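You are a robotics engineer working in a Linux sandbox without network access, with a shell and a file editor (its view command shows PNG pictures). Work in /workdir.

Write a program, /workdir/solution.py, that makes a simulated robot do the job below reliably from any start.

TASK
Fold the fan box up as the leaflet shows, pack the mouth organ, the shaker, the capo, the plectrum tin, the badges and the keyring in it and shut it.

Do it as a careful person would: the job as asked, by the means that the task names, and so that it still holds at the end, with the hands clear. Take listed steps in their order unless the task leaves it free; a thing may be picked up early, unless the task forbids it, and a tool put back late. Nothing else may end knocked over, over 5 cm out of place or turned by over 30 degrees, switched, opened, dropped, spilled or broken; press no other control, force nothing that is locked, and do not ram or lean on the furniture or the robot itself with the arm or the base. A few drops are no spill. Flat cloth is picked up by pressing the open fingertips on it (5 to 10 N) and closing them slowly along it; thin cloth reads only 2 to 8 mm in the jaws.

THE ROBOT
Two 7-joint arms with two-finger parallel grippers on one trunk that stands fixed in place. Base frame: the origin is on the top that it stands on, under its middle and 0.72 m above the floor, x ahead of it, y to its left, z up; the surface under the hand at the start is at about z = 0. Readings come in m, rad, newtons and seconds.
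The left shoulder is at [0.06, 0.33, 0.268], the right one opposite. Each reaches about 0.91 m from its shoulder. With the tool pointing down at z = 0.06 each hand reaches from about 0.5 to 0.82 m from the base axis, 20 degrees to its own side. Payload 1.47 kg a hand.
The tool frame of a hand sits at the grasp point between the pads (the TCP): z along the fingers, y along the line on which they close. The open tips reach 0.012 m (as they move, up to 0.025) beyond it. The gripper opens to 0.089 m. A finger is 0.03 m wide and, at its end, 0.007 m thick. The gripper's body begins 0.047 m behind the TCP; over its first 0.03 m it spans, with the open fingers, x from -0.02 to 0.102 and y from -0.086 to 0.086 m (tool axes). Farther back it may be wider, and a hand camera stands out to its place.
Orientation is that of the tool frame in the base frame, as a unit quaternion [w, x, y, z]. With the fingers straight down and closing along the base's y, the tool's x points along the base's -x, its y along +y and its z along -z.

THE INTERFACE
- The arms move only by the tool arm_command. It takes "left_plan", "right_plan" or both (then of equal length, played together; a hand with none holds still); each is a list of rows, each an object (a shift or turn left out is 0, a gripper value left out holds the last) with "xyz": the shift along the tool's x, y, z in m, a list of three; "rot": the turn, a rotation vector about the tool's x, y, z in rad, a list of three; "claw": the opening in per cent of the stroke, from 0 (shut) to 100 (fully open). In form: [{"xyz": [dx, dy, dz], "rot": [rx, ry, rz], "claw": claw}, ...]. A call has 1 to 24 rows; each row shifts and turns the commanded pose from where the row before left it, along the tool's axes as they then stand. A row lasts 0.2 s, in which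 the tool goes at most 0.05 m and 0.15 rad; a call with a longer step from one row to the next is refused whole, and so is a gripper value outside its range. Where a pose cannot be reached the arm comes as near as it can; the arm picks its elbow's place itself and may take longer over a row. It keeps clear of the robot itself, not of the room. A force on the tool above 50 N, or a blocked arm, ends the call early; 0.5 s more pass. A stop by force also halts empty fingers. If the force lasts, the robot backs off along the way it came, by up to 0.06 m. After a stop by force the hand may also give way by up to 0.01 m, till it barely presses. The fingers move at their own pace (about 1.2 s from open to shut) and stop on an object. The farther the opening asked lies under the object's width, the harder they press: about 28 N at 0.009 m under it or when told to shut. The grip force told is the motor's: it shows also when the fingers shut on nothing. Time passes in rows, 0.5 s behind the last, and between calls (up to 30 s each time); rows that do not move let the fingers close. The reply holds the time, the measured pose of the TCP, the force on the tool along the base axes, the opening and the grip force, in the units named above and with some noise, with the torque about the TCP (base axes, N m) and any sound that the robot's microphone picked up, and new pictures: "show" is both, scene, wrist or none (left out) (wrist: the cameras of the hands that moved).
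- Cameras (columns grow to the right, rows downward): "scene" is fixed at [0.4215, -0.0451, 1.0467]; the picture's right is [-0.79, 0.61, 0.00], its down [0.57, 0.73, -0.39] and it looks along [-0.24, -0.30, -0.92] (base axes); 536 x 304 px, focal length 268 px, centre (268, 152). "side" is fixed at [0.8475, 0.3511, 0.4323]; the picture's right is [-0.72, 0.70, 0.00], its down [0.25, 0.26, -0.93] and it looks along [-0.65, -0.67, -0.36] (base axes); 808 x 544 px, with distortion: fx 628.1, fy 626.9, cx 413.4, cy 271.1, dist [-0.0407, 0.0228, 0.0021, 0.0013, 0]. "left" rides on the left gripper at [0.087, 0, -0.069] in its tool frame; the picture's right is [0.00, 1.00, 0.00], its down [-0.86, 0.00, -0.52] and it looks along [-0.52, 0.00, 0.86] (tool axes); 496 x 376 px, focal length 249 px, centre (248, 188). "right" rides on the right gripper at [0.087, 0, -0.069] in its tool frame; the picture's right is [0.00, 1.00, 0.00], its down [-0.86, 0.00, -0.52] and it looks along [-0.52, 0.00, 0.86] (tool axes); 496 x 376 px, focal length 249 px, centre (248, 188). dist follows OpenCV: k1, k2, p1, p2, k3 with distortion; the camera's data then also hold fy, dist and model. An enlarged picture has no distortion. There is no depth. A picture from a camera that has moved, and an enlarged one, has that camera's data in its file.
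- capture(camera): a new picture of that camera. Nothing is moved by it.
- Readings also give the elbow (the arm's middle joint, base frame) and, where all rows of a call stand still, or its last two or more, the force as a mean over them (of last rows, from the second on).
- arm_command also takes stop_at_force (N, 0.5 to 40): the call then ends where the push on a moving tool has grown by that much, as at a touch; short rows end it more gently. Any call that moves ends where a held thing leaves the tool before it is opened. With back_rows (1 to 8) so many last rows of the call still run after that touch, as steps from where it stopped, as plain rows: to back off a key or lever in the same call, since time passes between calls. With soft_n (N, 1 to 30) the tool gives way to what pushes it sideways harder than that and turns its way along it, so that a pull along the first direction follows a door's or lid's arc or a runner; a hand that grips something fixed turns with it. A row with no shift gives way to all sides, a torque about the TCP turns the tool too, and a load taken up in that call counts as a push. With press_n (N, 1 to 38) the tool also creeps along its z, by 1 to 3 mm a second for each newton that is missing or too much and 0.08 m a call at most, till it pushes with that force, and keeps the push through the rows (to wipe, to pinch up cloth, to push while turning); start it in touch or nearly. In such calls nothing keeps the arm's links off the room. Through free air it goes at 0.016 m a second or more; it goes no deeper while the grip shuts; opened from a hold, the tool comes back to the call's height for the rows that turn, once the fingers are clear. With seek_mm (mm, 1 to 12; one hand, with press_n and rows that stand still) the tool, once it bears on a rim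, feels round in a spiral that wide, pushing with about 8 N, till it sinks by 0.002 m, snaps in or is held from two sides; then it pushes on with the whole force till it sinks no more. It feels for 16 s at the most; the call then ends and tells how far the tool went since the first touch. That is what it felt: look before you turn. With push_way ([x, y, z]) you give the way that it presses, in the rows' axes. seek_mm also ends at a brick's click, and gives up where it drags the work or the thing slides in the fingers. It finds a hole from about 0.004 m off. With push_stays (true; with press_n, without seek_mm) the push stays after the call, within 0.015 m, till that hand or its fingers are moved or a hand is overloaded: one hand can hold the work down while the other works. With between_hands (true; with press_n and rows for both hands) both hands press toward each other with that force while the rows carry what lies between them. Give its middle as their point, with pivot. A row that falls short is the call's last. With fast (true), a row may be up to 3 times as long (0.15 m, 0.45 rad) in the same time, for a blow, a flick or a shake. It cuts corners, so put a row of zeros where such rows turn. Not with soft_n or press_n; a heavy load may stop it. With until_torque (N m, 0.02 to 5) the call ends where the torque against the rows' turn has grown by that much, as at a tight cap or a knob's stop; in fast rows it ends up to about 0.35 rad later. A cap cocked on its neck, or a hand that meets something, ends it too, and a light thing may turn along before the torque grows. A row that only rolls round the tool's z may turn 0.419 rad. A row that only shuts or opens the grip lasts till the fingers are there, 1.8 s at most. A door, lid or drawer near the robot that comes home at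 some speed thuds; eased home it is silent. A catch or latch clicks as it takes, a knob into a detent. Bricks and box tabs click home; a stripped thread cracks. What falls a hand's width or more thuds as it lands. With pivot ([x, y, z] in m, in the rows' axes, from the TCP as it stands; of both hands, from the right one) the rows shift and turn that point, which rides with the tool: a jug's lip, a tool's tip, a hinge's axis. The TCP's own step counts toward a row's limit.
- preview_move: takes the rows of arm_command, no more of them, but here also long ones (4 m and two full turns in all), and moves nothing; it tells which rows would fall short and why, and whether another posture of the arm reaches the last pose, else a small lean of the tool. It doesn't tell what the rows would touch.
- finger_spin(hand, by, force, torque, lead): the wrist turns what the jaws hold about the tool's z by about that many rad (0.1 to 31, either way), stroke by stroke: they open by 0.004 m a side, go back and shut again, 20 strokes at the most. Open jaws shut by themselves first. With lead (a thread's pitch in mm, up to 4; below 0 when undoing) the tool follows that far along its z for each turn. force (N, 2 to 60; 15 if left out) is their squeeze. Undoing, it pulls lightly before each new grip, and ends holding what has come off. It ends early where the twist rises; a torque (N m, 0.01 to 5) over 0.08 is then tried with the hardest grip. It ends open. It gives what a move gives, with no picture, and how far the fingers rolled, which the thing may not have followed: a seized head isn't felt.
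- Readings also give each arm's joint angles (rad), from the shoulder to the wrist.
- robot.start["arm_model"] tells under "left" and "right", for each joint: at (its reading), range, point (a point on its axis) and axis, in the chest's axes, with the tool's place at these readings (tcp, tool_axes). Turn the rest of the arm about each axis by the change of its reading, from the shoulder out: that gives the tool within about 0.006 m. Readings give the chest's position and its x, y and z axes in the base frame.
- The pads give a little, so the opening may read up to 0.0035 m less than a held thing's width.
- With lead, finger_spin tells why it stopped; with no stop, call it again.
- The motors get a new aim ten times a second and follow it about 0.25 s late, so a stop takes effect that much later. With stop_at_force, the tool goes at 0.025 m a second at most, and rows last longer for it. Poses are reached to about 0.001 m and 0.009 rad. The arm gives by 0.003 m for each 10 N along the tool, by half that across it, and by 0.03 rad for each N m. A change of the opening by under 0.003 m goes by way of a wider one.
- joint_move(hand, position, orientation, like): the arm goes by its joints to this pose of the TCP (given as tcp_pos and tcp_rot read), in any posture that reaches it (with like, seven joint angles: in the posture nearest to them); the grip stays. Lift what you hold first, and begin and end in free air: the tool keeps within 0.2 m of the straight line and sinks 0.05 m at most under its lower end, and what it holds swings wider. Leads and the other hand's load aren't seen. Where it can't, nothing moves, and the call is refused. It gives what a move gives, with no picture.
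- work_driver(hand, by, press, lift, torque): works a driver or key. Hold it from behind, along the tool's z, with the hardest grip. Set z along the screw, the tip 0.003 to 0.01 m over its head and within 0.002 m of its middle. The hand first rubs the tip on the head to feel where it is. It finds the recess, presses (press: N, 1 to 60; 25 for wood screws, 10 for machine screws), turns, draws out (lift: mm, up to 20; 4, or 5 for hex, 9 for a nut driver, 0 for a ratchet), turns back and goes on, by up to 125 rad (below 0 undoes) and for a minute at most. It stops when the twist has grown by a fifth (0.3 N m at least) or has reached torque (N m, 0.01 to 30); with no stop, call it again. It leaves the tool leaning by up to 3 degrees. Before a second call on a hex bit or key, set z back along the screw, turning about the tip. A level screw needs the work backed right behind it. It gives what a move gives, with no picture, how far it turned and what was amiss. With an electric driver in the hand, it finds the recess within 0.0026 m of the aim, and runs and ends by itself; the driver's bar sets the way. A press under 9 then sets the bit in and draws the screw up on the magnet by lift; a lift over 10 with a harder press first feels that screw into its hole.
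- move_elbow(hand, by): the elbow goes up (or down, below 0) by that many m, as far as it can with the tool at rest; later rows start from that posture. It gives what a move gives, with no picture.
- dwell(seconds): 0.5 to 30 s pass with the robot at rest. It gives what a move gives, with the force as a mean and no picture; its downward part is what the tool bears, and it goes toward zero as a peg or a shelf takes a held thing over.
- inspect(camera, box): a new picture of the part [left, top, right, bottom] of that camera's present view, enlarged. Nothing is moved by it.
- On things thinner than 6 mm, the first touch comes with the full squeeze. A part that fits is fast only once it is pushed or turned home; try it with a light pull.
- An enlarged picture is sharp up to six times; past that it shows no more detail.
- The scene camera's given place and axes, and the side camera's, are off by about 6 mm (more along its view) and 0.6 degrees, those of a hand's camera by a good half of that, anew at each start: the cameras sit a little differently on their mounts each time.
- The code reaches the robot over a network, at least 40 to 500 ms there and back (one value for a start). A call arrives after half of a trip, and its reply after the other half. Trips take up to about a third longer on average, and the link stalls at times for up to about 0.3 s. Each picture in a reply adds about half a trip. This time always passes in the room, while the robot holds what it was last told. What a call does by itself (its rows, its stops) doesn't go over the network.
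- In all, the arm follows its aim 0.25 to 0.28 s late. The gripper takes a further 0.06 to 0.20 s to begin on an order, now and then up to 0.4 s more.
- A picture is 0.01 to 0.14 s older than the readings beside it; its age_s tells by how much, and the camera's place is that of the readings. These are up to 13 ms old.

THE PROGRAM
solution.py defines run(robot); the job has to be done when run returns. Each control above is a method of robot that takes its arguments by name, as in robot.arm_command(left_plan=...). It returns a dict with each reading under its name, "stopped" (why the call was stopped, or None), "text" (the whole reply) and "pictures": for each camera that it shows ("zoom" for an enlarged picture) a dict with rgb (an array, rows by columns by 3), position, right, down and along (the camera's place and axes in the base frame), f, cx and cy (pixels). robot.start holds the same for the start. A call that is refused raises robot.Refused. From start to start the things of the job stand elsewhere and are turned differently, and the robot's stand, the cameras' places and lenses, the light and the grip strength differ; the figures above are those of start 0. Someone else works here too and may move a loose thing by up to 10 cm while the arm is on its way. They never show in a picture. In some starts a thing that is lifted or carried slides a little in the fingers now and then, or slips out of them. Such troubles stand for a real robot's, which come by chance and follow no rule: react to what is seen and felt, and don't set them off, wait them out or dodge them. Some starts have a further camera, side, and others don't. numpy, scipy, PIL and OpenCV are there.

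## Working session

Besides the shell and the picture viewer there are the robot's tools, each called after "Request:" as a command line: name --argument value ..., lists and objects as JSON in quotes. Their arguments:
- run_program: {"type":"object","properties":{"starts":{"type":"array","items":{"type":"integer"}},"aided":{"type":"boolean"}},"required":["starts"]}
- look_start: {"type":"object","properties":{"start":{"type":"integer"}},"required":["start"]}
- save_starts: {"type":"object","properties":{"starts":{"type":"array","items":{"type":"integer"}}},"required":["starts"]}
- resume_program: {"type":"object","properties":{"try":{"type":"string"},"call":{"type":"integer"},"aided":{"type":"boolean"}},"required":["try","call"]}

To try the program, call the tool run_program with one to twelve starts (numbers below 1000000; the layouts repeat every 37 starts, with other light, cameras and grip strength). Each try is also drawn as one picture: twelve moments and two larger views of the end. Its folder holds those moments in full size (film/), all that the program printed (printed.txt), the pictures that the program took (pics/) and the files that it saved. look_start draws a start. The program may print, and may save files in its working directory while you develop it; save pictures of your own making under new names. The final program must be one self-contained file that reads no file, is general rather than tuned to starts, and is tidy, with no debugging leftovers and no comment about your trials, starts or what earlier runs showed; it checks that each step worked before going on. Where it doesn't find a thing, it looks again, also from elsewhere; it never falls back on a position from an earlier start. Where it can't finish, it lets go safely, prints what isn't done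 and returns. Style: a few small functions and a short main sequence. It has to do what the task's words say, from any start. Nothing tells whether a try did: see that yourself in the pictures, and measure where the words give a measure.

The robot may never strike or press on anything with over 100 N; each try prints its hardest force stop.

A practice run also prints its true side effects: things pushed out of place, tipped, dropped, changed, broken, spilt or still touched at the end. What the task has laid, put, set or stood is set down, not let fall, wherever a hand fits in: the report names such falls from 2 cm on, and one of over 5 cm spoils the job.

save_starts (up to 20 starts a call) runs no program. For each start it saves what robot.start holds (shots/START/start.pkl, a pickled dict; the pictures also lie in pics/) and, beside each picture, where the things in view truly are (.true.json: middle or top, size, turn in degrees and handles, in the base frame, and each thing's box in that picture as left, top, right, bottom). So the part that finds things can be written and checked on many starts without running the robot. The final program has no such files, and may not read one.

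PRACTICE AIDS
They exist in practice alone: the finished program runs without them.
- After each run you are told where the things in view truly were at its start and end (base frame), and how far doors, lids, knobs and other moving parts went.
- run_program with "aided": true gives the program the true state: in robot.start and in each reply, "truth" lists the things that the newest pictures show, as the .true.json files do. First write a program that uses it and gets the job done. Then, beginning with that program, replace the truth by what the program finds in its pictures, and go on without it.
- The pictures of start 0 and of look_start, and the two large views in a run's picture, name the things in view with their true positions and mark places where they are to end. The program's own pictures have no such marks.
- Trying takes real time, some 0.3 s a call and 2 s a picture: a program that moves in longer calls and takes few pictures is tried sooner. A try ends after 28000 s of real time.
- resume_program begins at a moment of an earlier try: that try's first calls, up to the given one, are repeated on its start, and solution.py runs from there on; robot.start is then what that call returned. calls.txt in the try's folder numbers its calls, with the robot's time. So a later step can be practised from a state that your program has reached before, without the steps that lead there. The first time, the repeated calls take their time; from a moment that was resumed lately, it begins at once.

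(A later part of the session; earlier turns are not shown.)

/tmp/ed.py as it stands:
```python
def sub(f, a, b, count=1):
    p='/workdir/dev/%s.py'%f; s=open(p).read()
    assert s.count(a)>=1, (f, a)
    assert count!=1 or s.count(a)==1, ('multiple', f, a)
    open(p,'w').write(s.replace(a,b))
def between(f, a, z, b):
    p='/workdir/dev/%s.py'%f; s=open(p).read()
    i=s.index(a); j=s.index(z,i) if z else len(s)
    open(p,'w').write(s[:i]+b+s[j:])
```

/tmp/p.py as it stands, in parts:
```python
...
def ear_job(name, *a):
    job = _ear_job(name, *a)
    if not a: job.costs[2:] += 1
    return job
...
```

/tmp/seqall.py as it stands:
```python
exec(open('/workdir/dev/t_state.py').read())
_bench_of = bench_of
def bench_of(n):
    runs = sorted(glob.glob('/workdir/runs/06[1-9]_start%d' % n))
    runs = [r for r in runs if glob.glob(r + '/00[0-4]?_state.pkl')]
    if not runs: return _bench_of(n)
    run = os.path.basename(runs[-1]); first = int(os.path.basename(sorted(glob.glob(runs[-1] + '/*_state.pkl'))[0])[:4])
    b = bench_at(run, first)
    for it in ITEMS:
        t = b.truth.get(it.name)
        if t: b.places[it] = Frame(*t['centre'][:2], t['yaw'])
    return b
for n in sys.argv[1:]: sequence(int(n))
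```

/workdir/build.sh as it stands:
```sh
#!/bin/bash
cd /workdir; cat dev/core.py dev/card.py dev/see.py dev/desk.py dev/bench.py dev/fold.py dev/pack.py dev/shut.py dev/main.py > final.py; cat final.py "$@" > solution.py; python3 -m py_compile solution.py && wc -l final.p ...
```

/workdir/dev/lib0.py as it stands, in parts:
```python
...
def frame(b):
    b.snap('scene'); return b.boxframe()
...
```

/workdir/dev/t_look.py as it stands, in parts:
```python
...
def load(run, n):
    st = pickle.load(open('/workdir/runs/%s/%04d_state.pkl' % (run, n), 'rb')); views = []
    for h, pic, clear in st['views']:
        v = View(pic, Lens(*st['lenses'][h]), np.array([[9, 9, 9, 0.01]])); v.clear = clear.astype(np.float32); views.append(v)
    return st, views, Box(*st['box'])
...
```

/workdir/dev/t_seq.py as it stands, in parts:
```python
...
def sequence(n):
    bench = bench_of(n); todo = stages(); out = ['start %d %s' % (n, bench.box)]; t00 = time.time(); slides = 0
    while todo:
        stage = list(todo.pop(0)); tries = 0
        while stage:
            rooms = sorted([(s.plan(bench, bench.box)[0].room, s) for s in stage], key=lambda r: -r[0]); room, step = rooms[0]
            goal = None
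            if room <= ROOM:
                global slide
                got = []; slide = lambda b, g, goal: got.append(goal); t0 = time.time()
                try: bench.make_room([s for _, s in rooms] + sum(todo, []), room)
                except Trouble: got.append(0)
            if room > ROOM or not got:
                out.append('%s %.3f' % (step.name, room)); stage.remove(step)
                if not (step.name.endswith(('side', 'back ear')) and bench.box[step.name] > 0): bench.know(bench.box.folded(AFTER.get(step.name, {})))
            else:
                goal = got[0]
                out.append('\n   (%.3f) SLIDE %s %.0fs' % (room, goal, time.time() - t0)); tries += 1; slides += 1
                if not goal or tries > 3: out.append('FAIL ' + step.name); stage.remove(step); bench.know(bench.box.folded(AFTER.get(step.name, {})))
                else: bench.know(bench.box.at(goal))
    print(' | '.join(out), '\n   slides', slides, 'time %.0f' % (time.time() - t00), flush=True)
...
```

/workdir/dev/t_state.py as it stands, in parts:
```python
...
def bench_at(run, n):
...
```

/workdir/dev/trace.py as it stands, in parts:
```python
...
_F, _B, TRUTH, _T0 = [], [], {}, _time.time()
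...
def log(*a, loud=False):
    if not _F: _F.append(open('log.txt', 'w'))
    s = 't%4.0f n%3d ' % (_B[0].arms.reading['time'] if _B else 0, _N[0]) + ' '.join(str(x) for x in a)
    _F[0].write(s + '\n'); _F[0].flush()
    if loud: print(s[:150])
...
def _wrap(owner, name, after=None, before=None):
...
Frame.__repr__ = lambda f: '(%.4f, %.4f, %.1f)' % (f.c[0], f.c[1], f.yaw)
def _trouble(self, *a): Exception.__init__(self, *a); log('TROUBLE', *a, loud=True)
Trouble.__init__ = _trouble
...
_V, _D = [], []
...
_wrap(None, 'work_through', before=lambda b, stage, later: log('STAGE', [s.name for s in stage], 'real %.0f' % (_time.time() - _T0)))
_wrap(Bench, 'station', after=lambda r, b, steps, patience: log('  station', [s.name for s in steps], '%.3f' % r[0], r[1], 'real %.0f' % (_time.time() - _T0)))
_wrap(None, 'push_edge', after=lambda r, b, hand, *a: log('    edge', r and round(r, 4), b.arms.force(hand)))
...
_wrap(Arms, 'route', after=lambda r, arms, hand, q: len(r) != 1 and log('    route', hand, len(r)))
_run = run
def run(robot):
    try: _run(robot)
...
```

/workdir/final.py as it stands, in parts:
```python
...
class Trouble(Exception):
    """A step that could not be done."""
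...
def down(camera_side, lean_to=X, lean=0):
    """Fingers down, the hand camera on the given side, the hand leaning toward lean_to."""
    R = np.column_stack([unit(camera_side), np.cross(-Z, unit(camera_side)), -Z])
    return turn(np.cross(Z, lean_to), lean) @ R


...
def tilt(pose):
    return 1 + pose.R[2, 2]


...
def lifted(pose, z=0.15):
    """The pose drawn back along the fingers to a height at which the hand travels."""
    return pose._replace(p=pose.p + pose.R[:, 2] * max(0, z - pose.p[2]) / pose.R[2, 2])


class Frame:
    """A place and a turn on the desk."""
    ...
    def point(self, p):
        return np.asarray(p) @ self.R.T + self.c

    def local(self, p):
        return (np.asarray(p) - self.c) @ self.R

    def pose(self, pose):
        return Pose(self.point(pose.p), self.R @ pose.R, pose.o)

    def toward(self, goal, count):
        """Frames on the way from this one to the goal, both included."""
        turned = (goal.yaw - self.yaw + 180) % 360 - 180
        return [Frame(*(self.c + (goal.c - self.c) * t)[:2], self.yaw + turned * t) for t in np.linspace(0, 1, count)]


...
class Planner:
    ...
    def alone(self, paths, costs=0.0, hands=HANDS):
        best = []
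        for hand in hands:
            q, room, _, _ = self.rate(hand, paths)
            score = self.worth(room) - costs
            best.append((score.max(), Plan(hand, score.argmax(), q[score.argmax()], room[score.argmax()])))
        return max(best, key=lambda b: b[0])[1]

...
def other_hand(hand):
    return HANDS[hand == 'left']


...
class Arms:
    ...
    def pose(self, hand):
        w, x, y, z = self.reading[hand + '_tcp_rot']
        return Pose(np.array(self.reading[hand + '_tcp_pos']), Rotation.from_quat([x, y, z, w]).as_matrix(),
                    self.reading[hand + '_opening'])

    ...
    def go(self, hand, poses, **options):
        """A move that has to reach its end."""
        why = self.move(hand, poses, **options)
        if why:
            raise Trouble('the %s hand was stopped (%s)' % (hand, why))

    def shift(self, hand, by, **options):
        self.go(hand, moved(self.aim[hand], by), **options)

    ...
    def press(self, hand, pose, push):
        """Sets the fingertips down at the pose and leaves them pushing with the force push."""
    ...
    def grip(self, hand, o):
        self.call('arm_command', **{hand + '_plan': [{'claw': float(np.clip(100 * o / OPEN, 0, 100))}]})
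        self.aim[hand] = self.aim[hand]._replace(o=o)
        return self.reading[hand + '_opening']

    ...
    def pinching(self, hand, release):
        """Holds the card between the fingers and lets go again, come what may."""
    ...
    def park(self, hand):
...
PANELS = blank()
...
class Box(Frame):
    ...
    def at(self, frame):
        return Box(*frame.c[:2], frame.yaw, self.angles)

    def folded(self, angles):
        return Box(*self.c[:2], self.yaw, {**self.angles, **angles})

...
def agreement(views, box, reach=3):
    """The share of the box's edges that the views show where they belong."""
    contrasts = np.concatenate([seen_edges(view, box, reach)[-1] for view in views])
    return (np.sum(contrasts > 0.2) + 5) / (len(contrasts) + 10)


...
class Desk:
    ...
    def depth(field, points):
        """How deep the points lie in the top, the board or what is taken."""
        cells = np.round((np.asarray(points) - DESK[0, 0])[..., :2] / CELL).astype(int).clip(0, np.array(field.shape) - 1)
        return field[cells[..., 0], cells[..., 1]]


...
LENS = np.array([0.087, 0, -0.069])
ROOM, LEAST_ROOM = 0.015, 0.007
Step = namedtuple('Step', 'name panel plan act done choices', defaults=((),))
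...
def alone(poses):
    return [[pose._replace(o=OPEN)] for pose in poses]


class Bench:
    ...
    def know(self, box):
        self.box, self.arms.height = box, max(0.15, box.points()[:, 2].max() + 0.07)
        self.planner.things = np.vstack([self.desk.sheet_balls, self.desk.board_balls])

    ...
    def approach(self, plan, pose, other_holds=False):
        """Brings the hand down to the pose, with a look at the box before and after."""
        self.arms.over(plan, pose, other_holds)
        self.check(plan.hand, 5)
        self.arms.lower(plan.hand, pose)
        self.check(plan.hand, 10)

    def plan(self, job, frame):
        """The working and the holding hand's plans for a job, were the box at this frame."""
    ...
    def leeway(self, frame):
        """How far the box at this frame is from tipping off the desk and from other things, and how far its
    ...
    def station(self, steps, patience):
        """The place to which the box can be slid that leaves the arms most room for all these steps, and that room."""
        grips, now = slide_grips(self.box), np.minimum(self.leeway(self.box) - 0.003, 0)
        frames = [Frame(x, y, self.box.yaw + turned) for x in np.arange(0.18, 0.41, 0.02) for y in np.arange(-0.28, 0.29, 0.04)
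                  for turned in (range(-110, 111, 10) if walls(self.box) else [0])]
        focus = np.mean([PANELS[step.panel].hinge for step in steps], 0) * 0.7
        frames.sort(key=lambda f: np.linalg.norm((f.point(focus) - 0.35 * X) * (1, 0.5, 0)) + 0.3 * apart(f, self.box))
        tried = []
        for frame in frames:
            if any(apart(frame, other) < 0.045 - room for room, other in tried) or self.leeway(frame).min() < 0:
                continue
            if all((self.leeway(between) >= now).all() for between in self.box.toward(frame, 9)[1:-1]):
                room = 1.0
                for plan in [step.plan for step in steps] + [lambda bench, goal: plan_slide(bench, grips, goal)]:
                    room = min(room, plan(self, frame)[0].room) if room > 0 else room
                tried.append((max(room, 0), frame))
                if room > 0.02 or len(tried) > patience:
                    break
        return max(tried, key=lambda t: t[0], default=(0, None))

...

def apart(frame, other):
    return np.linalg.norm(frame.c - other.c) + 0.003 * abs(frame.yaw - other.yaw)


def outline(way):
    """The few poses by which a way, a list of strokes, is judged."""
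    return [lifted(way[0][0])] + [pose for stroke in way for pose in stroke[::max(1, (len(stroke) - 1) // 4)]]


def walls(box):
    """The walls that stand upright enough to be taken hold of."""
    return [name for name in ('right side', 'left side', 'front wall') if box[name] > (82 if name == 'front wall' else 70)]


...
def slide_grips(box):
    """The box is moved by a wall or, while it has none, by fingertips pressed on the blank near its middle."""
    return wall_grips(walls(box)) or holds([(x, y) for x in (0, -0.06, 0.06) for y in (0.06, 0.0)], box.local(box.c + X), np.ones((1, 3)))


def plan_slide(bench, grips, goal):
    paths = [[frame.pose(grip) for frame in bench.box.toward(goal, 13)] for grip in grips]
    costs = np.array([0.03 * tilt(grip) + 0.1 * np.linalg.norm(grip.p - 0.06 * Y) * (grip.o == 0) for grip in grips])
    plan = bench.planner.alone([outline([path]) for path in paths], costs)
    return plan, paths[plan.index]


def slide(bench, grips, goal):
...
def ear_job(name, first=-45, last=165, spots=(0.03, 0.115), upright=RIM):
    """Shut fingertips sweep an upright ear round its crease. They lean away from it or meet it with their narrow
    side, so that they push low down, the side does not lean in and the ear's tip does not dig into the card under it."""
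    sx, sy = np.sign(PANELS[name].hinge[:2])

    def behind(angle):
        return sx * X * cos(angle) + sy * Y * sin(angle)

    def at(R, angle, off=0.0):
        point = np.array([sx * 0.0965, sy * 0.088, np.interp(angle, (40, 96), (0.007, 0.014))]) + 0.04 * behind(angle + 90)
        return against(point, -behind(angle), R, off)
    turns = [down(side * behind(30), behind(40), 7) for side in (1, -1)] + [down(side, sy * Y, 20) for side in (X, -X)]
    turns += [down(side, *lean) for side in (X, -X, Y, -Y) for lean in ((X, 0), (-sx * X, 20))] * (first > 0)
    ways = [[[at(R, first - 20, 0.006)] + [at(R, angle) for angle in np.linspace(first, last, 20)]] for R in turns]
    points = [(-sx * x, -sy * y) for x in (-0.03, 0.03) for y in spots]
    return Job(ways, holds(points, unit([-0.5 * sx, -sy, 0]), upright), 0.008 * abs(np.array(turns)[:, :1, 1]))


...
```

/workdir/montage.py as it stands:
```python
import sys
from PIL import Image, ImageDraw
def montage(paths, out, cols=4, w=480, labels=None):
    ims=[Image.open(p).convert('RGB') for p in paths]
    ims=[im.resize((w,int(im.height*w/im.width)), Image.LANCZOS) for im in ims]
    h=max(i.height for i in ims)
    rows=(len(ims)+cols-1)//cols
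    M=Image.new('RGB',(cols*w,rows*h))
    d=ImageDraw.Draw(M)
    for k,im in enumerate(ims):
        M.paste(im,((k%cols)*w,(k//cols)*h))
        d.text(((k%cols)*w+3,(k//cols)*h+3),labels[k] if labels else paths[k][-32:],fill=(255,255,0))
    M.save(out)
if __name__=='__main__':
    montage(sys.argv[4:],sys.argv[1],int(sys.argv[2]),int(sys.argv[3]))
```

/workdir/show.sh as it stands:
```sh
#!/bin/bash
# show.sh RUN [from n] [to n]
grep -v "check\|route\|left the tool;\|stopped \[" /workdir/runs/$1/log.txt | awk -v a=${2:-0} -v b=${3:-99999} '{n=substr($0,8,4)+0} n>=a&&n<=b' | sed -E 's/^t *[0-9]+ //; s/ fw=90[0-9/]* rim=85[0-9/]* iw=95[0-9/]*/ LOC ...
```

```bash
cd /workdir && W=330 ./show.sh 064_start9 | grep -v STAGE; grep "ear -45" runs/064_start9/log.txt | cut -c1-330
```

```text
n171 box (0.319, 0.041, 1.3) rfe=82 rbe=-41 ls=89 lfe=-42 lbe=-44
n175 box (0.318, 0.042, 1.5) a0.95 err [ 1.4 -0.7] 0.5/87 rfe=83/84 rbe=-40/-41 ls=89/89 lfe=-43/-42 lbe=-45
n175 station ['l front ear', 'r back ear', 'l back ear'] 0.012 (0.320, -0.040, -18.5)
n175 station ['l front ear'] 0.045 (0.320, 0.040, 61.5)
n191 box (0.319, 0.039, 61.4) a0.96 err [ 0.7 -1.2] 0.4 rs=88/90 rfe=86 rbe=-39/-41 ls=91/89 lfe=-45/-41 lbe=-42/-41
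n191 plan r 0 35 room 0.045
n227 l front ear -45:0.0/0.1 -33:0.3/0.2 -22:0.5/-0.2 -11:0.3/-0.1 0:0.4/-0.0 10:0.1/0.1 21:0.5/0.0 32:0.4/-0.5 43:0.5/-0.5 54:0.7/-0.3 65:0.6/0.2 76:0.5/-0.2 87:0.8/-0.2 98:1.0/-0.2 109:1.0/-0.1 120:0.9/0.3 131:0.8/0.0 142:0.9/-0.0 153:1.0/0.2 165:0.7/0.0
n234 box (0.319, 0.040, 61.4) a0.95 err [ 0.1 -0.6] 0.4 rs=88/90 rfe=87 rbe=-39/-41 ls=86/84 lfe=87/85 lbe=-39/-41
n234 station ['l back ear', 'r back ear'] 0.028 (0.320, 0.040, 21.4)
n249 box (0.319, 0.040, 21.6) a0.89 err [ 0. -1.1] 0.6 rfe=83/84 rbe=-41/-41 ls=85/84 lfe=83/85 lbe=-44
n249 plan l 0 54 room 0.060
n284 r back ear -45:0.1/0.0 -33:0.1/0.2 -22:0.3/0.4 -11:0.3/0.5 0:0.6/0.0 10:0.5/-0.1 21:0.5/-0.2 32:0.7/0.1 43:0.7/-0.3 54:0.4/0.1 65:0.2/0.1 76:0.4/0.0 87:0.7/-0.1 98:0.6/-0.0 109:0.3/0.1 120:0.8/0.5 131:0.5/-0.1 142:0.7/-0.1 153:0.6/0.2 165:0.7/0.4
n291 box (0.318, 0.040, 21.6) a0.90 err [-0.3 -0.2] 0.6 rs=86/85 rfe=83/84 rbe=84/85 ls=85/84 lfe=83/85 lbe=-44
n291 plan r 1 36 room 0.027
n325 l back ear -45:0.5/0.2 -33:0.4/-0.3 -22:0.2/0.2 -11:0.4/-0.1 0:0.2/-0.3 10:0.5/0.1 21:0.6/-0.1 32:0.7/0.3 43:0.6/-0.1 54:0.9/0.3 65:0.7/-0.4 76:0.8/0.2 87:0.5/-0.1 98:0.5/0.2 109:0.8/-0.2 120:1.0/-0.1 131:0.9/-0.1 142:1.0/0.4 153:0.4/-0.2 165:0.6/-0.1
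n332 box (0.319, 0.040, 21.5) a0.90 err [ 0. -0.4] 0.5 rs=86/85 rfe=83/84 rbe=84/85 ls=84/83 lfe=83/85 lbe=85/86
n332 END
t 420 n227 left front ear -45:0.0/0.1 -33:0.3/0.2 -22:0.5/-0.2 -11:0.3/-0.1 0:0.4/-0.0 10:0.1/0.1 21:0.5/0.0 32:0.4/-0.5 43:0.5/-0.5 54:0.7/-0.3 65:0.6/0.2 76:0.5/-0.2 87:0.8/-0.2 98:1.0/-0.2 109:1.0/-0.1 120:0.9/0.3 131:0.8/0.0 142:0.9/-0.0 153:1.0/0.2 165:0.7/0.0
t 518 n284 right back ear -45:0.1/0.0 -33:0.1/0.2 -22:0.3/0.4 -11:0.3/0.5 0:0.6/0.0 10:0.5/-0.1 21:0.5/-0.2 32:0.7/0.1 43:0.7/-0.3 54:0.4/0.1 65:0.2/0.1 76:0.4/0.0 87:0.7/-0.1 98:0.6/-0.0 109:0.3/0.1 120:0.8/0.5 131:0.5/-0.1 142:0.7/-0.1 153:0.6/0.2 165:0.7/0.4
t 580 n325 left back ear -45:0.5/0.2 -33:0.4/-0.3 -22:0.2/0.2 -11:0.4/-0.1 0:0.2/-0.3 10:0.5/0.1 21:0.6/-0.1 32:0.7/0.3 43:0.6/-0.1 54:0.9/0.3 65:0.7/-0.4 76:0.8/0.2 87:0.5/-0.1 98:0.5/0.2 109:0.8/-0.2 120:1.0/-0.1 131:0.9/-0.1 142:1.0/0.4 153:0.4/-0.2 165:0.6/-0.1
```

```bash
cd /workdir && python3 - <<'EOF'
import json, glob
for n in range(20):
    seen = {}
    for f in glob.glob('shots/%d/**/*.true.json' % n, recursive=True):
        d = json.load(open(f)); d = d if isinstance(d, list) else d.get('things', d)
        for t in d:
            if not t['name'].startswith('fan box ') and t['name'] not in ('mouth organ','shaker','capo','plectrum tin','badges','keyring'): seen[t['name']] = t
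    print(n, ' | '.join('%s %s %s' % (k, [round(v, 2) for v in t.get('centre', t.get('top', []))[:2]], round(t.get('yaw', 0))) for k, t in seen.items()))
EOF
python3 montage.py /tmp/m.png 3 536 shots/{1,3,7,0,9,18,4,10,15}/pics/*scene.png
```

```text
0 fan box [0.32, -0.15] 61 | lead tester power switch [0.03, -0.93] 0
1 fan box [0.26, 0.2] 38 | gift board [0.28, -0.27] -157
2 fan box [0.27, 0.19] 11 | gift board [0.27, -0.26] 176
3 fan box [0.21, 0.11] 8 | gift board [0.28, -0.24] 72
4 fan box [0.21, 0.15] -154 | box leaflet [0.56, 0.04] -81 | gift board [0.12, 0.56] 40
5 fan box [0.3, 0.15] 46 | gift board [0.3, -0.21] 177
6 fan box [0.31, 0.18] 51 | gift board [0.32, -0.26] -43 | lead tester power switch [0.03, -0.58] 0
7 fan box [0.29, 0.23] 34 | gift board [0.35, -0.15] 71
8 fan box [0.16, 0.14] -7 | gift board [0.27, -0.26] 16
9 fan box [0.23, -0.08] 22 | gift board [0.21, -0.55] 165
10 fan box [0.21, 0.16] 166 | box leaflet [0.5, -0.03] -90 | gift board [0.17, 0.59] 172 | lead tester power switch [0.43, 0.88] 0
11 fan box [0.26, 0.01] 9 | lead tester power switch [-0.07, -0.73] 0 | lead tester test button [-0.13, -0.8] 0
12 fan box [0.28, 0.23] 32 | gift board [0.32, -0.25] 49
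13 fan box [0.28, 0.15] -31 | gift board [0.36, -0.21] 12
14 fan box [0.37, 0.24] -1 | gift board [0.29, -0.18] -92
15 fan box [0.07, 0.16] 177 | box leaflet [0.6, 0.02] -89 | gift board [0.28, 0.58] 9 | lead tester power switch [0.43, 0.88] 0
16 fan box [0.34, 0.17] 46 | gift board [0.33, -0.21] -168
17 fan box [0.28, 0.21] 6 | gift board [0.34, -0.18] 178
18 fan box [0.16, -0.13] 7 | lead tester power switch [-0.12, -0.88] 0 | gift board [0.11, -0.6] -98
19 fan box [0.24, 0.22] -163 | box leaflet [0.57, 0.02] -104 | gift board [0.2, 0.56] 121
```

View /tmp/m.png

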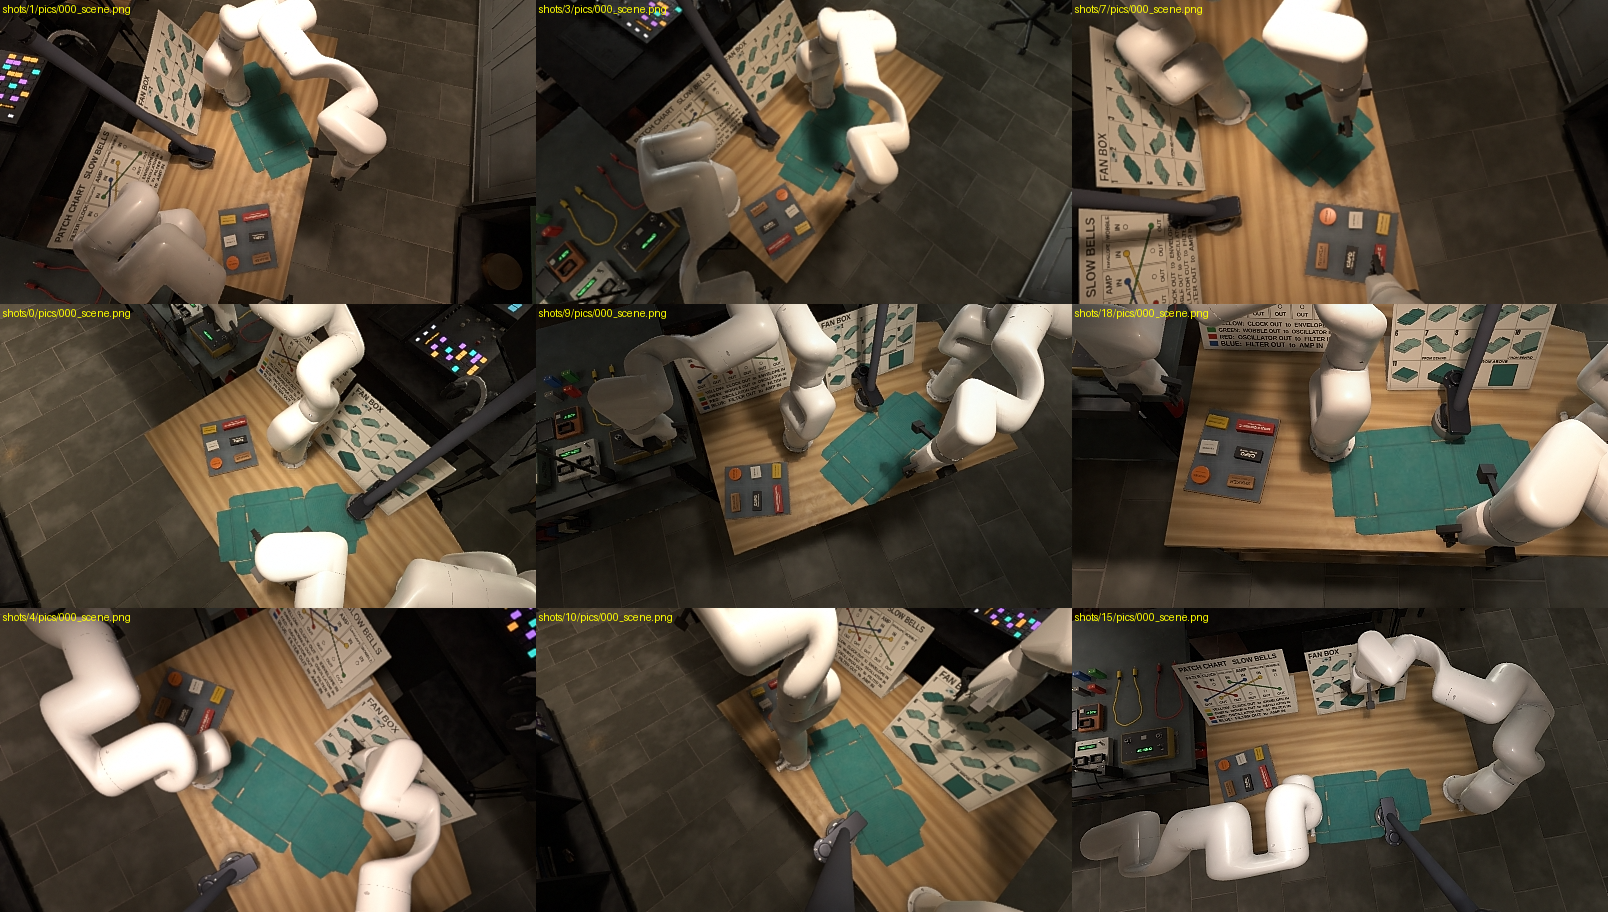

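```bash
cd /workdir && cat > /tmp/e3.py <<'EOF'
exec(open('/tmp/ed.py').read())
between('bench', '    def leeway', '    def station', '''    def leeway(self, frame):
        """How far the box at this frame is from tipping off the desk, from other things and from the unseen desk
        behind the robot, and how far its upright card is from the robot's feet; flat card passes under them."""
        points = frame.point(self.box.local(self.box.points()[::3]))
        corners = self.desk.depth(self.desk.top, frame.point(PANELS['floor'].corners))
        middles = self.desk.depth(self.desk.top, [frame.c, points.mean(0)])
        feet = cdist(points[points[:, 2] > 0.006, :2], [(0, 0)] + [arm.foot[:2] for arm in self.planner.arms.values()])
        return np.array([min(corners.min() + 0.04, middles.min() - 0.045), -self.desk.depth(self.desk.taken, points).max() - 0.012,
                         points[:, 0].min() + 0.03, (feet - (0.045, 0.065, 0.065)).min(initial=1)])

''')
EOF
python3 /tmp/e3.py; ./build.sh dev/trace.py; sed -i 's/todo = stages(); out/todo = stages(); del todo[17]; out/' dev/t_seq.py; cat > sq.sh <<'EOF'
#!/bin/bash
export OMP_NUM_THREADS=1 OPENBLAS_NUM_THREADS=1
python3 /tmp/seqall.py $1 > /tmp/s1.txt 2>&1 & python3 /tmp/seqall.py $2 > /tmp/s2.txt 2>&1; wait
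cat /tmp/s1.txt /tmp/s2.txt | sed -E 's/right /r/g; s/left /l/g; s/front ear/fe/g; s/back ear/be/g; s/SLIDE \((0\.[0-9]{2})0, (-?0\.[0-9]{2})0,/SL (\1 \2/g; s/0\.0([0-9][0-9]) \|/\1/g; s/mouth |plectrum | wall//g' | tr -d '\n' | sed -E 's/start/\nstart/g; s/  +/ /g'
EOF
chmod +x sq.sh; cp /tmp/seqall.py dev/; ./sq.sh "10 9 18" "4 11 15 7 0"
```

```text
1643 final.py

start 10 (0.210, 0.159, 166) | lside 15 (-0.025) SL (0.24 0.20 186) 40s | rside 11 (0.009) SL (0.24 0.12 186) 9s | lfe 23 (-0.103) SL (0.30 0.24 126) 22s | rfe 24 lbe 53 (-0.113) SLIDE 0 19s | FAIL rbe | front 35 (0.012) SL (0.26 0.12 156) 3s | inner 31 rside 27 lside 22 tabs 36 lbe 38 (0.014) SL (0.30 0.16 166) 14s | rbe 24 (0.009) SL (0.30 0.24 136) 43s | lwing 18 (-0.018) SL (0.22 0.16 196) 42s | rwing 18 flap 26 (-0.003) SL (0.24 -0.08 196) 30s | back 23 (-0.012) SL (0.24 0.04 196) 129s | organ 21 shaker 36 capo 30 tin 35 badges 38 keyring 34 (-0.044) SL (0.30 -0.08 176) 5s | lid 0.016 slides 11 time 466
start 9 (0.230, -0.081, 22) | (0.015) SL (0.32 0.00 22) 2s | rside 31 lside 31 rfe 42 (-0.001) SL (0.32 0.00 32) 7s | lfe 22 rbe 38 (-0.013) SL (0.32 0.00 12) 2s | lbe 25 front 41 inner 39 rside 99 lside 70 tabs 39 rbe 38 lbe 22 (-0.001) SL (0.34 -0.16 2) 1s | rwing 23 lwing 23 flap 36 (-0.003) SL (0.34 0.00 2) 2s | back 20 organ 32 shaker 62 capo 55 tin 25 badges 33 keyring 52 lid 0.016 slides 5 time 28
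start 18 (0.161, -0.131, 7) | (0.006) SL (0.28 -0.12 7) 6s | rside 26 lside 23 rfe 35 (-0.086) SL (0.26 0.08 37) 8s | lfe 33 (-0.002) SL (0.26 -0.04 -3) 6s | rbe 46 (-0.001) SL (0.30 -0.08 -3) 1s | lbe 23 front 39 inner 72 rside 92 lside 65 tabs 23 lbe 38 rbe 38 rwing 17 (0.013) SL (0.26 -0.08 -3) 19s | lwing 27 flap 24 (-0.005) SL (0.30 0.04 -3) 3s | back 21 organ 32 shaker 62 capo 45 tin 60 badges 33 keyring 60 lid 0.016 slides 6 time 56
start 4 (0.216, 0.154, 206) | (0.015) SL (0.24 -0.08 206) 21s | lside 30 (-0.009) SL (0.30 -0.08 206) 15s | rside 20 lfe 39 (-0.025) SL (0.36 -0.08 186) 7s | rfe 30 (-0.006) SL (0.38 -0.16 206) 9s | rbe 31 (-0.034) SL (0.30 -0.04 176) 3s | lbe 30 front 31 inner 38 rside 51 lside 38 tabs 23 lbe 38 rbe 23 lwing 19 (-0.005) SL (0.34 0.00 176) 7s | rwing 22 flap 29 back 20 (0.003) SL (0.30 0.04 176) 132s | organ 26 shaker 37 capo 35 tin 37 badges 22 keyring 21 lid 0.016 slides 7 time 218
start 11 (0.256, 0.014, 9) | (-0.004) SL (0.32 0.00 9) 1s | rside 30 lside 27 rfe 51 (-0.020) SL (0.32 0.08 59) 6s | lfe 53 (-0.006) SL (0.32 -0.04 59) 4s | rbe 29 lbe 23 front 44 inner 61 lside 99 rside 96 tabs 30 rbe 46 lbe 28 (-0.001) SL (0.28 -0.16 -21) 4s | lwing 23 rwing 22 flap 38 (-0.005) SL (0.34 0.00 -11) 3s | back 22 organ 29 shaker 46 capo 29 tin 60 badges 33 keyring 53 lid 0.022 slides 5 time 30
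start 15 (0.066, 0.158, 177) | (0.012) SL (0.34 -0.16 177) 10s | rside 21 lside 20 rfe 38 (-0.007) SL (0.26 -0.08 177) 5s | lfe 41 lbe 29 (-0.065) SL (0.36 0.04 177) 5s | rbe 29 front 40 inner 36 rside 79 (0.008) SL (0.34 0.00 167) 2s | lside 28 tabs 28 lbe 38 rbe 34 lwing 16 (0.008) SL (0.34 0.00 187) 16s | rwing 24 flap 33 back 19 organ 40 shaker 60 capo 37 tin 61 (0.014) SL (0.34 0.00 167) 64s | badges 22 keyring 22 lid 0.016 slides 6 time 122
start 7 (0.295, 0.227, 34) | lside 44 rside 32 lfe 42 (0.008) SL (0.38 0.12 54) 4s | rfe 34 lbe 55 rbe 25 front 41 inner 61 rside 73 lside 38 tabs 40 lbe 61 rbe 28 rwing 16 lwing 15 (-0.080) SL (0.38 0.12 34) 29s | (0.010) SL (0.18 0.12 -76) 21s | flap 41 (0.005) SL (0.36 0.12 -76) 3s | back 27 organ 36 shaker 57 capo 61 tin 65 badges 33 keyring 69 (-0.300) SL (0.40 0.12 -26) 4s | lid 0.018 slides 5 time 76
start 0 (0.315, -0.147, 61) | lside 39 rside 36 rfe 57 lfe 48 rbe 32 (-0.062) SL (0.34 0.00 71) 2s | lbe 35 front 39 inner 51 lside 98 rside 94 (-0.398) SL (0.36 0.00 51) 1s | tabs 34 rbe 46 lbe 30 (0.012) SL (0.40 -0.16 21) 2s | rwing 23 lwing 23 flap 28 (-0.003) SL (0.36 0.00 11) 9s | back 21 organ 41 shaker 48 capo 34 tin 64 badges 33 keyring 59 lid 0.016 slides 4 time 29
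```

```bash
cd /workdir && cat > /tmp/e4.py <<'EOF'
exec(open('/tmp/ed.py').read())
sub('fold', """    turns = [down(side * behind(30), behind(40), 7) for side in (1, -1)] + [down(side, sy * Y, 20) for side in (X, -X)]
""", """    turns = [down(side * behind(camera), behind(to), lean) for side in (1, -1) for camera, to, lean in ((30, 40, 7), (30, 100, 21), (0, 90, 20))]
""")
sub('bench', "0.015, 0.007", "0.015, 0.003")
EOF
python3 /tmp/e4.py; ./build.sh dev/trace.py; cat > /tmp/a.py <<'EOF'
exec(open('/workdir/dev/t_state.py').read())
b = bench_at('063_start10', 215); b.know(b.box.folded({'right front ear': 85, 'left back ear': 85})); job = ear_job('right back ear')
for yaw in range(120, 241, 15):
    out = []
    for x in (0.22, 0.26, 0.3):
        for y in (-0.24, -0.16, -0.08, 0, 0.08, 0.16, 0.24):
            f = Frame(x, y, yaw)
            if b.leeway(f).min() < 0: out.append('  .  '); continue
            p = b.plan(job, f)[0]; out.append('%3.0f%s%d' % (max(-9, 1000 * p.room), p.hand[0], p.index))
        out.append('|')
    print('%4d' % yaw, ''.join(out))
EOF
OMP_NUM_THREADS=1 python3 /tmp/a.py
```

```text
1643 final.py
 120   .    .    .    .    .    .    .  |  .    .    .    .    .    .    .  |  .    .    .    .    .    .    .  |
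 135   .    .    .    .    .    .    .  |  .    .    .    .    .    .    .  |  .    .    .    .    .    .   -9r1|
 150   .    .    .    .    .    .    .  |  .    .    .    .    .   -9r0 -9r1|  .    .    .    .    .    .   -9r1|
 165   .   -9l0 -9l3 -9r0 -9r4 -9l3  .  |  .   -9l3 -9l3 -9l0 -9l5 -9l3  .  |  .    .    .    .    .    9r3  .  |
 180   .    .   -9l3 -9l3 -9l5 -9r4  .  | -9r4 -9l0 -9l0  4l3 -9l1 -9l5  9r3| -9l0 -9l0 -9l3  .    .    .    .  |
 195  -9r5  .   -9l3  .    .    .    .  | -9r1 -9l0  .    .    .    .    .  | -9r1  .    .    .    .    .    .  |
 210  -9r4 -9l1  .    .    .    .    .  | -9r4  .    .    .    .    .    .  | 11r1  .    .    .    .    .    .  |
 225  -9r4  .    .    .    .    .    .  | 24r4  .    .    .    .    .    .  |  .    .    .    .    .    .    .  |
 240   .    .    .    .    .    .    .  |  .    .    .    .    .    .    .  |  .    .    .    .    .    .    .  |
```

```bash
cd /workdir && cat > /tmp/e5.py <<'EOF'
exec(open('/tmp/ed.py').read())
between('bench', '    def station', 'def apart', '''    def first_leg(self, goal):
        """Where to slide the box on its way to the goal: straight there, or else lengthwise before the robot; None if neither is free."""
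        least = np.minimum(self.leeway(self.box) - 0.003, 0)
        for leg in (goal, Frame(0.24, 0, 180 * round(self.box.yaw / 180))):
            if all((self.leeway(between) >= least).all() for between in self.box.toward(leg, 9)[1:] + leg.toward(goal, 9)[1:-1] * (leg is not goal)):
                return leg

    def station(self, steps, patience, spacing):
        """The room at the place that leaves the arms most for all these steps, and the first leg of the way there."""
        frames = [Frame(x, y, self.box.yaw + turned) for x in np.arange(0.18, 0.41, 0.02) for y in np.arange(-0.28, 0.29, 0.04)
                  for turned in (range(-110, 111, 10) if walls(self.box) else [0])]
        focus = np.mean([PANELS[step.panel].hinge for step in steps], 0) * 0.7
        frames.sort(key=lambda f: np.linalg.norm((f.point(focus) - 0.35 * X) * (1, 0.5, 0)) + 0.3 * apart(f, self.box))
        grips, tried = slide_grips(self.box), []
        for frame in frames:
            if any(apart(frame, other) < spacing - room for room, _, other in tried) or self.leeway(frame).min() < 0:
                continue
            room, leg = 1.0, self.first_leg(frame)
            if leg:
                for plan in [step.plan for step in steps] + [lambda bench, _: plan_slide(bench, grips, leg)]:
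                    room = min(room, plan(self, frame)[0].room) if room > 0 else room
                tried.append((max(room, 0), leg, frame))
                if room > 0.02 or len(tried) > patience:
                    break
        return max(tried, key=lambda t: t[0], default=(0, None))[:2]

    def make_room(self, steps, room):
        """Slides the box to where there is more room for the first step, if it can be also for the next ones; tells whether it did."""
        more = max(room + 0.004, LEAST_ROOM)
        for count, patience, spacing, needed in [(3, 15, 0.045, ROOM), (1, 60, 0.045, max(more, 0.008))] + [(1, 200, 0.028, more)] * int(room < 0.008):
            better, goal = self.station(steps[:count], patience, spacing)
            if better > needed:
                slide(self, slide_grips(self.box), goal)
                return True
        if room < LEAST_ROOM:
            raise Trouble('there is no place at which the arms have room for the %s' % steps[0].name)
        return False


''')
sub('trace', "after=lambda r, b, steps, patience: log(", "after=lambda r, b, steps, *a: log(")
EOF
python3 /tmp/e5.py; ./build.sh dev/trace.py; ./sq.sh "10" "4 18 5"
```

```text
1650 final.py

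start 10 (0.210, 0.159, 166) | lside 15 (-0.025) SL (0.24 0.20 186) 40s | rside 11 (0.009) SL (0.24 0.12 186) 11s | lfe 23 (-0.103) SL (0.28 0.20 136) 14s | rfe 23 lbe 49 (-0.031) SL (0.24 0.00 180) 27s | (-0.012) SL (0.26 0.24 180) 65s | (0.009) SL (0.24 0.00 180) 5s | (-0.012) SL (0.26 0.24 180) 64s | FAIL rbe | front 32 inner 48 lside 28 (-0.008) SL (0.26 0.04 160) 7s | rside 53 tabs 30 lbe 38 rbe 23 (0.010) SL (0.24 0.28 170) 41s | lwing 23 (-0.027) SL (0.24 0.00 180) 26s | (-0.001) SL (0.20 0.16 200) 27s | rwing 19 flap 33 (-0.002) SL (0.24 0.00 180) 18s | (0.011) SL (0.30 -0.04 180) 24s | back 20 (-0.026) SL (0.26 0.08 180) 75s | organ 21 shaker 50 capo 36 tin 52 badges 39 keyring 34 (0.014) SL (0.28 0.08 170) 3s | lid 0.016 slides 15 time 547
start 4 (0.216, 0.154, 206) | (0.015) SL (0.24 -0.04 206) 20s | lside 30 (-0.002) SL (0.30 -0.08 206) 13s | rside 20 lfe 39 (-0.020) SL (0.24 0.00 180) 9s | (-0.012) SL (0.32 -0.08 170) 8s | rfe 27 lbe 32 (-0.026) SL (0.24 0.00 180) 8s | (-0.012) SL (0.22 0.08 210) 21s | rbe 21 (-0.033) SL (0.24 0.00 180) 1s | front 32 inner 49 lside 80 (-0.008) SL (0.28 0.00 180) 9s | rside 29 tabs 21 lbe 38 rbe 23 lwing 19 (0.003) SL (0.34 0.00 180) 18s | rwing 19 flap 27 back 20 (0.003) SL (0.30 0.04 180) 145s | organ 27 shaker 39 capo 33 tin 34 badges 18 keyring 25 lid 0.016 slides 10 time 277
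start 18 (0.161, -0.131, 7) | (0.006) SL (0.28 -0.12 7) 6s | rside 26 lside 23 rfe 35 (-0.080) SL (0.26 0.08 37) 9s | lfe 33 (-0.002) SL (0.26 -0.04 -3) 6s | rbe 46 (-0.001) SL (0.30 -0.08 -3) 2s | lbe 23 front 39 inner 72 rside 92 lside 65 tabs 23 lbe 38 rbe 38 rwing 17 (0.013) SL (0.26 -0.08 -3) 27s | lwing 27 flap 24 (-0.005) SL (0.30 0.04 -3) 5s | back 21 organ 32 shaker 62 capo 45 tin 60 badges 33 keyring 60 lid 0.016 slides 6 time 68
start 5 (0.303, 0.155, 46) | lside 44 rside 36 lfe 46 rfe 36 (-0.024) SL (0.38 0.04 66) 1s | lbe 27 rbe 23 front 44 inner 45 rside 79 lside 21 (-0.118) SL (0.36 0.08 56) 1s | tabs 53 lbe 55 rbe 22 (0.003) SL (0.40 0.08 46) 11s | lwing 23 rwing 20 (-0.027) SL (0.40 0.08 26) 2s | flap 25 back 33 organ 44 shaker 43 capo 61 tin 88 badges 39 keyring 55 lid 0.022 slides 4 time 24
```

```bash
cd /workdir && cat > /tmp/e6.py <<'EOF'
exec(open('/tmp/ed.py').read())
between('bench', '    def first_leg', '    def station', '''    def way_to(self, goal):
        """A free way for the box to the goal, if there is one: straight, or else by lying lengthwise before the robot."""
        least, middle = np.minimum(self.leeway(self.box) - 0.003, 0), Frame(0.24, 0, 180 * round(self.box.yaw / 180))
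        for way in (self.box.toward(goal, 13), self.box.toward(middle, 7) + middle.toward(goal, 7)[1:]):
            if all((self.leeway(frame) >= least).all() for frame in way[1:-1]):
                return way

''')
sub('bench', "and the first leg of the way there.", "and the box's way there.")
sub('bench', """            if any(apart(frame, other) < spacing - room for room, _, other in tried) or self.leeway(frame).min() < 0:
                continue
            room, leg = 1.0, self.first_leg(frame)
            if leg:
                for plan in [step.plan for step in steps] + [lambda bench, _: plan_slide(bench, grips, leg)]:
                    room = min(room, plan(self, frame)[0].room) if room > 0 else room
                tried.append((max(room, 0), leg, frame))
""", """            if any(apart(frame, way[-1]) < spacing - room for room, way in tried) or self.leeway(frame).min() < 0:
                continue
            room, way = 1.0, self.way_to(frame)
            if way:
                for plan in [step.plan for step in steps] + [lambda bench, _: plan_slide(bench, way)]:
                    room = min(room, plan(self, frame)[0].room) if room > 0 else room
                tried.append((max(room, 0), way))
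""")
sub('bench', "        grips, tried = slide_grips(self.box), []\n", "        tried = []\n")
sub('bench', "default=(0, None))[:2]", "default=(0, None))")
sub('bench', """            better, goal = self.station(steps[:count], patience, spacing)
            if better > needed:
                slide(self, slide_grips(self.box), goal)
""", """            better, way = self.station(steps[:count], patience, spacing)
            if better > needed:
                slide(self, way)
""")
between('bench', 'def plan_slide', None, '''def plan_slide(bench, way):
    grips = slide_grips(bench.box)
    paths = [[frame.pose(grip) for frame in way] for grip in grips]
    costs = np.array([0.03 * tilt(grip) + 0.1 * np.linalg.norm(grip.p - 0.06 * Y) * (grip.o == 0) for grip in grips])
    plan = bench.planner.alone([outline([path]) for path in paths], costs)
    return plan, paths[plan.index]


def slide(bench, way):
    arms, (plan, path) = bench.arms, plan_slide(bench, way)
    arms.park(other_hand(plan.hand))
    bench.approach(plan, lifted(path[0], 0.04))
    if walls(bench.box):
        with arms.pinching(plan.hand, path[0].o):
            arms.go(plan.hand, [pose._replace(o=0) for pose in path[1:]])
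    else:
        arms.press(plan.hand, path[0], -10 * Z)
        arms.shift(plan.hand, way[-1].c - way[0].c, step=0.008)
    bench.box = bench.box.at(way[-1])
''')
sub('bench', """        for way in (self.box.toward(goal, 13), self.box.toward(middle, 7) + middle.toward(goal, 7)[1:]):
""", """        for way in [self.box.toward(goal, 13)] + [self.box.toward(middle, 7) + middle.toward(goal, 7)[1:]] * bool(walls(self.box)):
""")
sub('trace', "'%.3f' % r[0], r[1], 'real", "'%.3f' % r[0], r[1] and r[1][-1], 'real")
sub('t_seq', "slide = lambda b, g, goal: got.append(goal)", "slide = lambda b, way: got.append(way[-1])")
EOF
python3 /tmp/e6.py; ./build.sh dev/trace.py; ./sq.sh "10" "4 15"
```

```text
1651 final.py

start 10 (0.210, 0.159, 166) | lside 15 (-0.025) SL (0.24 0.20 186) 33s | rside 11 (0.009) SL (0.24 0.12 186) 6s | lfe 23 (-0.103) SL (0.28 0.20 136) 9s | rfe 23 lbe 49 (-0.031) SL (0.28 0.20 176) 59s | rbe 14 front 31 inner 46 rside 36 (0.001) SL (0.28 0.24 176) 10s | lside 26 tabs 24 lbe 29 rbe 19 (-0.008) SL (0.22 0.08 186) 32s | rwing 11 (-0.007) SL (0.28 0.04 166) 43s | lwing 18 flap 31 (-0.000) SL (0.30 -0.04 176) 22s | back 21 (-0.029) SL (0.28 0.12 166) 120s | organ 23 shaker 57 capo 46 tin 33 badges 39 keyring 18 (0.004) SL (0.30 0.08 176) 5s | lid 0.016 slides 10 time 489
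start 4 (0.216, 0.154, 206) | (0.015) SL (0.24 -0.08 206) 21s | lside 30 (-0.009) SL (0.30 -0.08 206) 12s | rside 20 lfe 39 (-0.020) SL (0.36 -0.08 186) 8s | rfe 30 (-0.000) SL (0.38 -0.16 206) 9s | rbe 31 (-0.034) SL (0.32 -0.08 176) 3s | lbe 24 front 39 inner 43 rside 78 lside 25 (0.013) SL (0.34 -0.04 186) 1s | tabs 23 lbe 33 rbe 23 (0.006) SL (0.28 0.04 186) 14s | rwing 20 lwing 19 flap 31 (-0.003) SL (0.30 0.00 176) 37s | back 17 organ 17 shaker 30 capo 20 tin 33 (0.010) SL (0.30 0.00 146) 71s | badges 22 (-0.006) SL (0.28 0.08 146) 95s | keyring 21 (-0.096) SL (0.32 -0.08 156) 4s | lid 0.017 slides 11 time 298
start 15 (0.066, 0.158, 177) | (0.012) SL (0.34 -0.16 177) 12s | rside 21 lside 20 rfe 38 (-0.000) SL (0.26 -0.08 177) 5s | lfe 41 lbe 29 (-0.065) SL (0.36 0.04 177) 4s | rbe 29 front 40 inner 36 rside 79 (0.008) SL (0.34 0.00 167) 1s | lside 28 tabs 28 lbe 38 rbe 34 lwing 16 (0.008) SL (0.34 0.00 187) 13s | rwing 24 flap 33 back 19 organ 40 shaker 60 capo 37 tin 61 (0.014) SL (0.34 0.00 167) 60s | badges 22 keyring 22 lid 0.016 slides 6 time 115
```

```bash
cd /workdir && cat > /tmp/e7.py <<'EOF'
exec(open('/tmp/ed.py').read())
sub('trace', "log('TROUBLE', *a, loud=True)", "log('TROUBLE', *a)")
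sub('trace', "_run = run\n", """_wrap(None, 'set_down', before=lambda arms, hand, pose: log('    over %.2f' % agreement([_V[-1][2]], _B[0].box, 8)), after=lambda r, arms, hand, pose: log('    set down', r, '%.4f' % (arms.pose(hand).p[2] - pose.p[2])))
_run = run
""")
EOF
python3 /tmp/e7.py; ./build.sh dev/trace.py; mkdir -p keep/065 && cp dev/*.py final.py keep/065/; python3 -m pyflakes final.py 2>/dev/null | head
```

```text
1651 final.py
```

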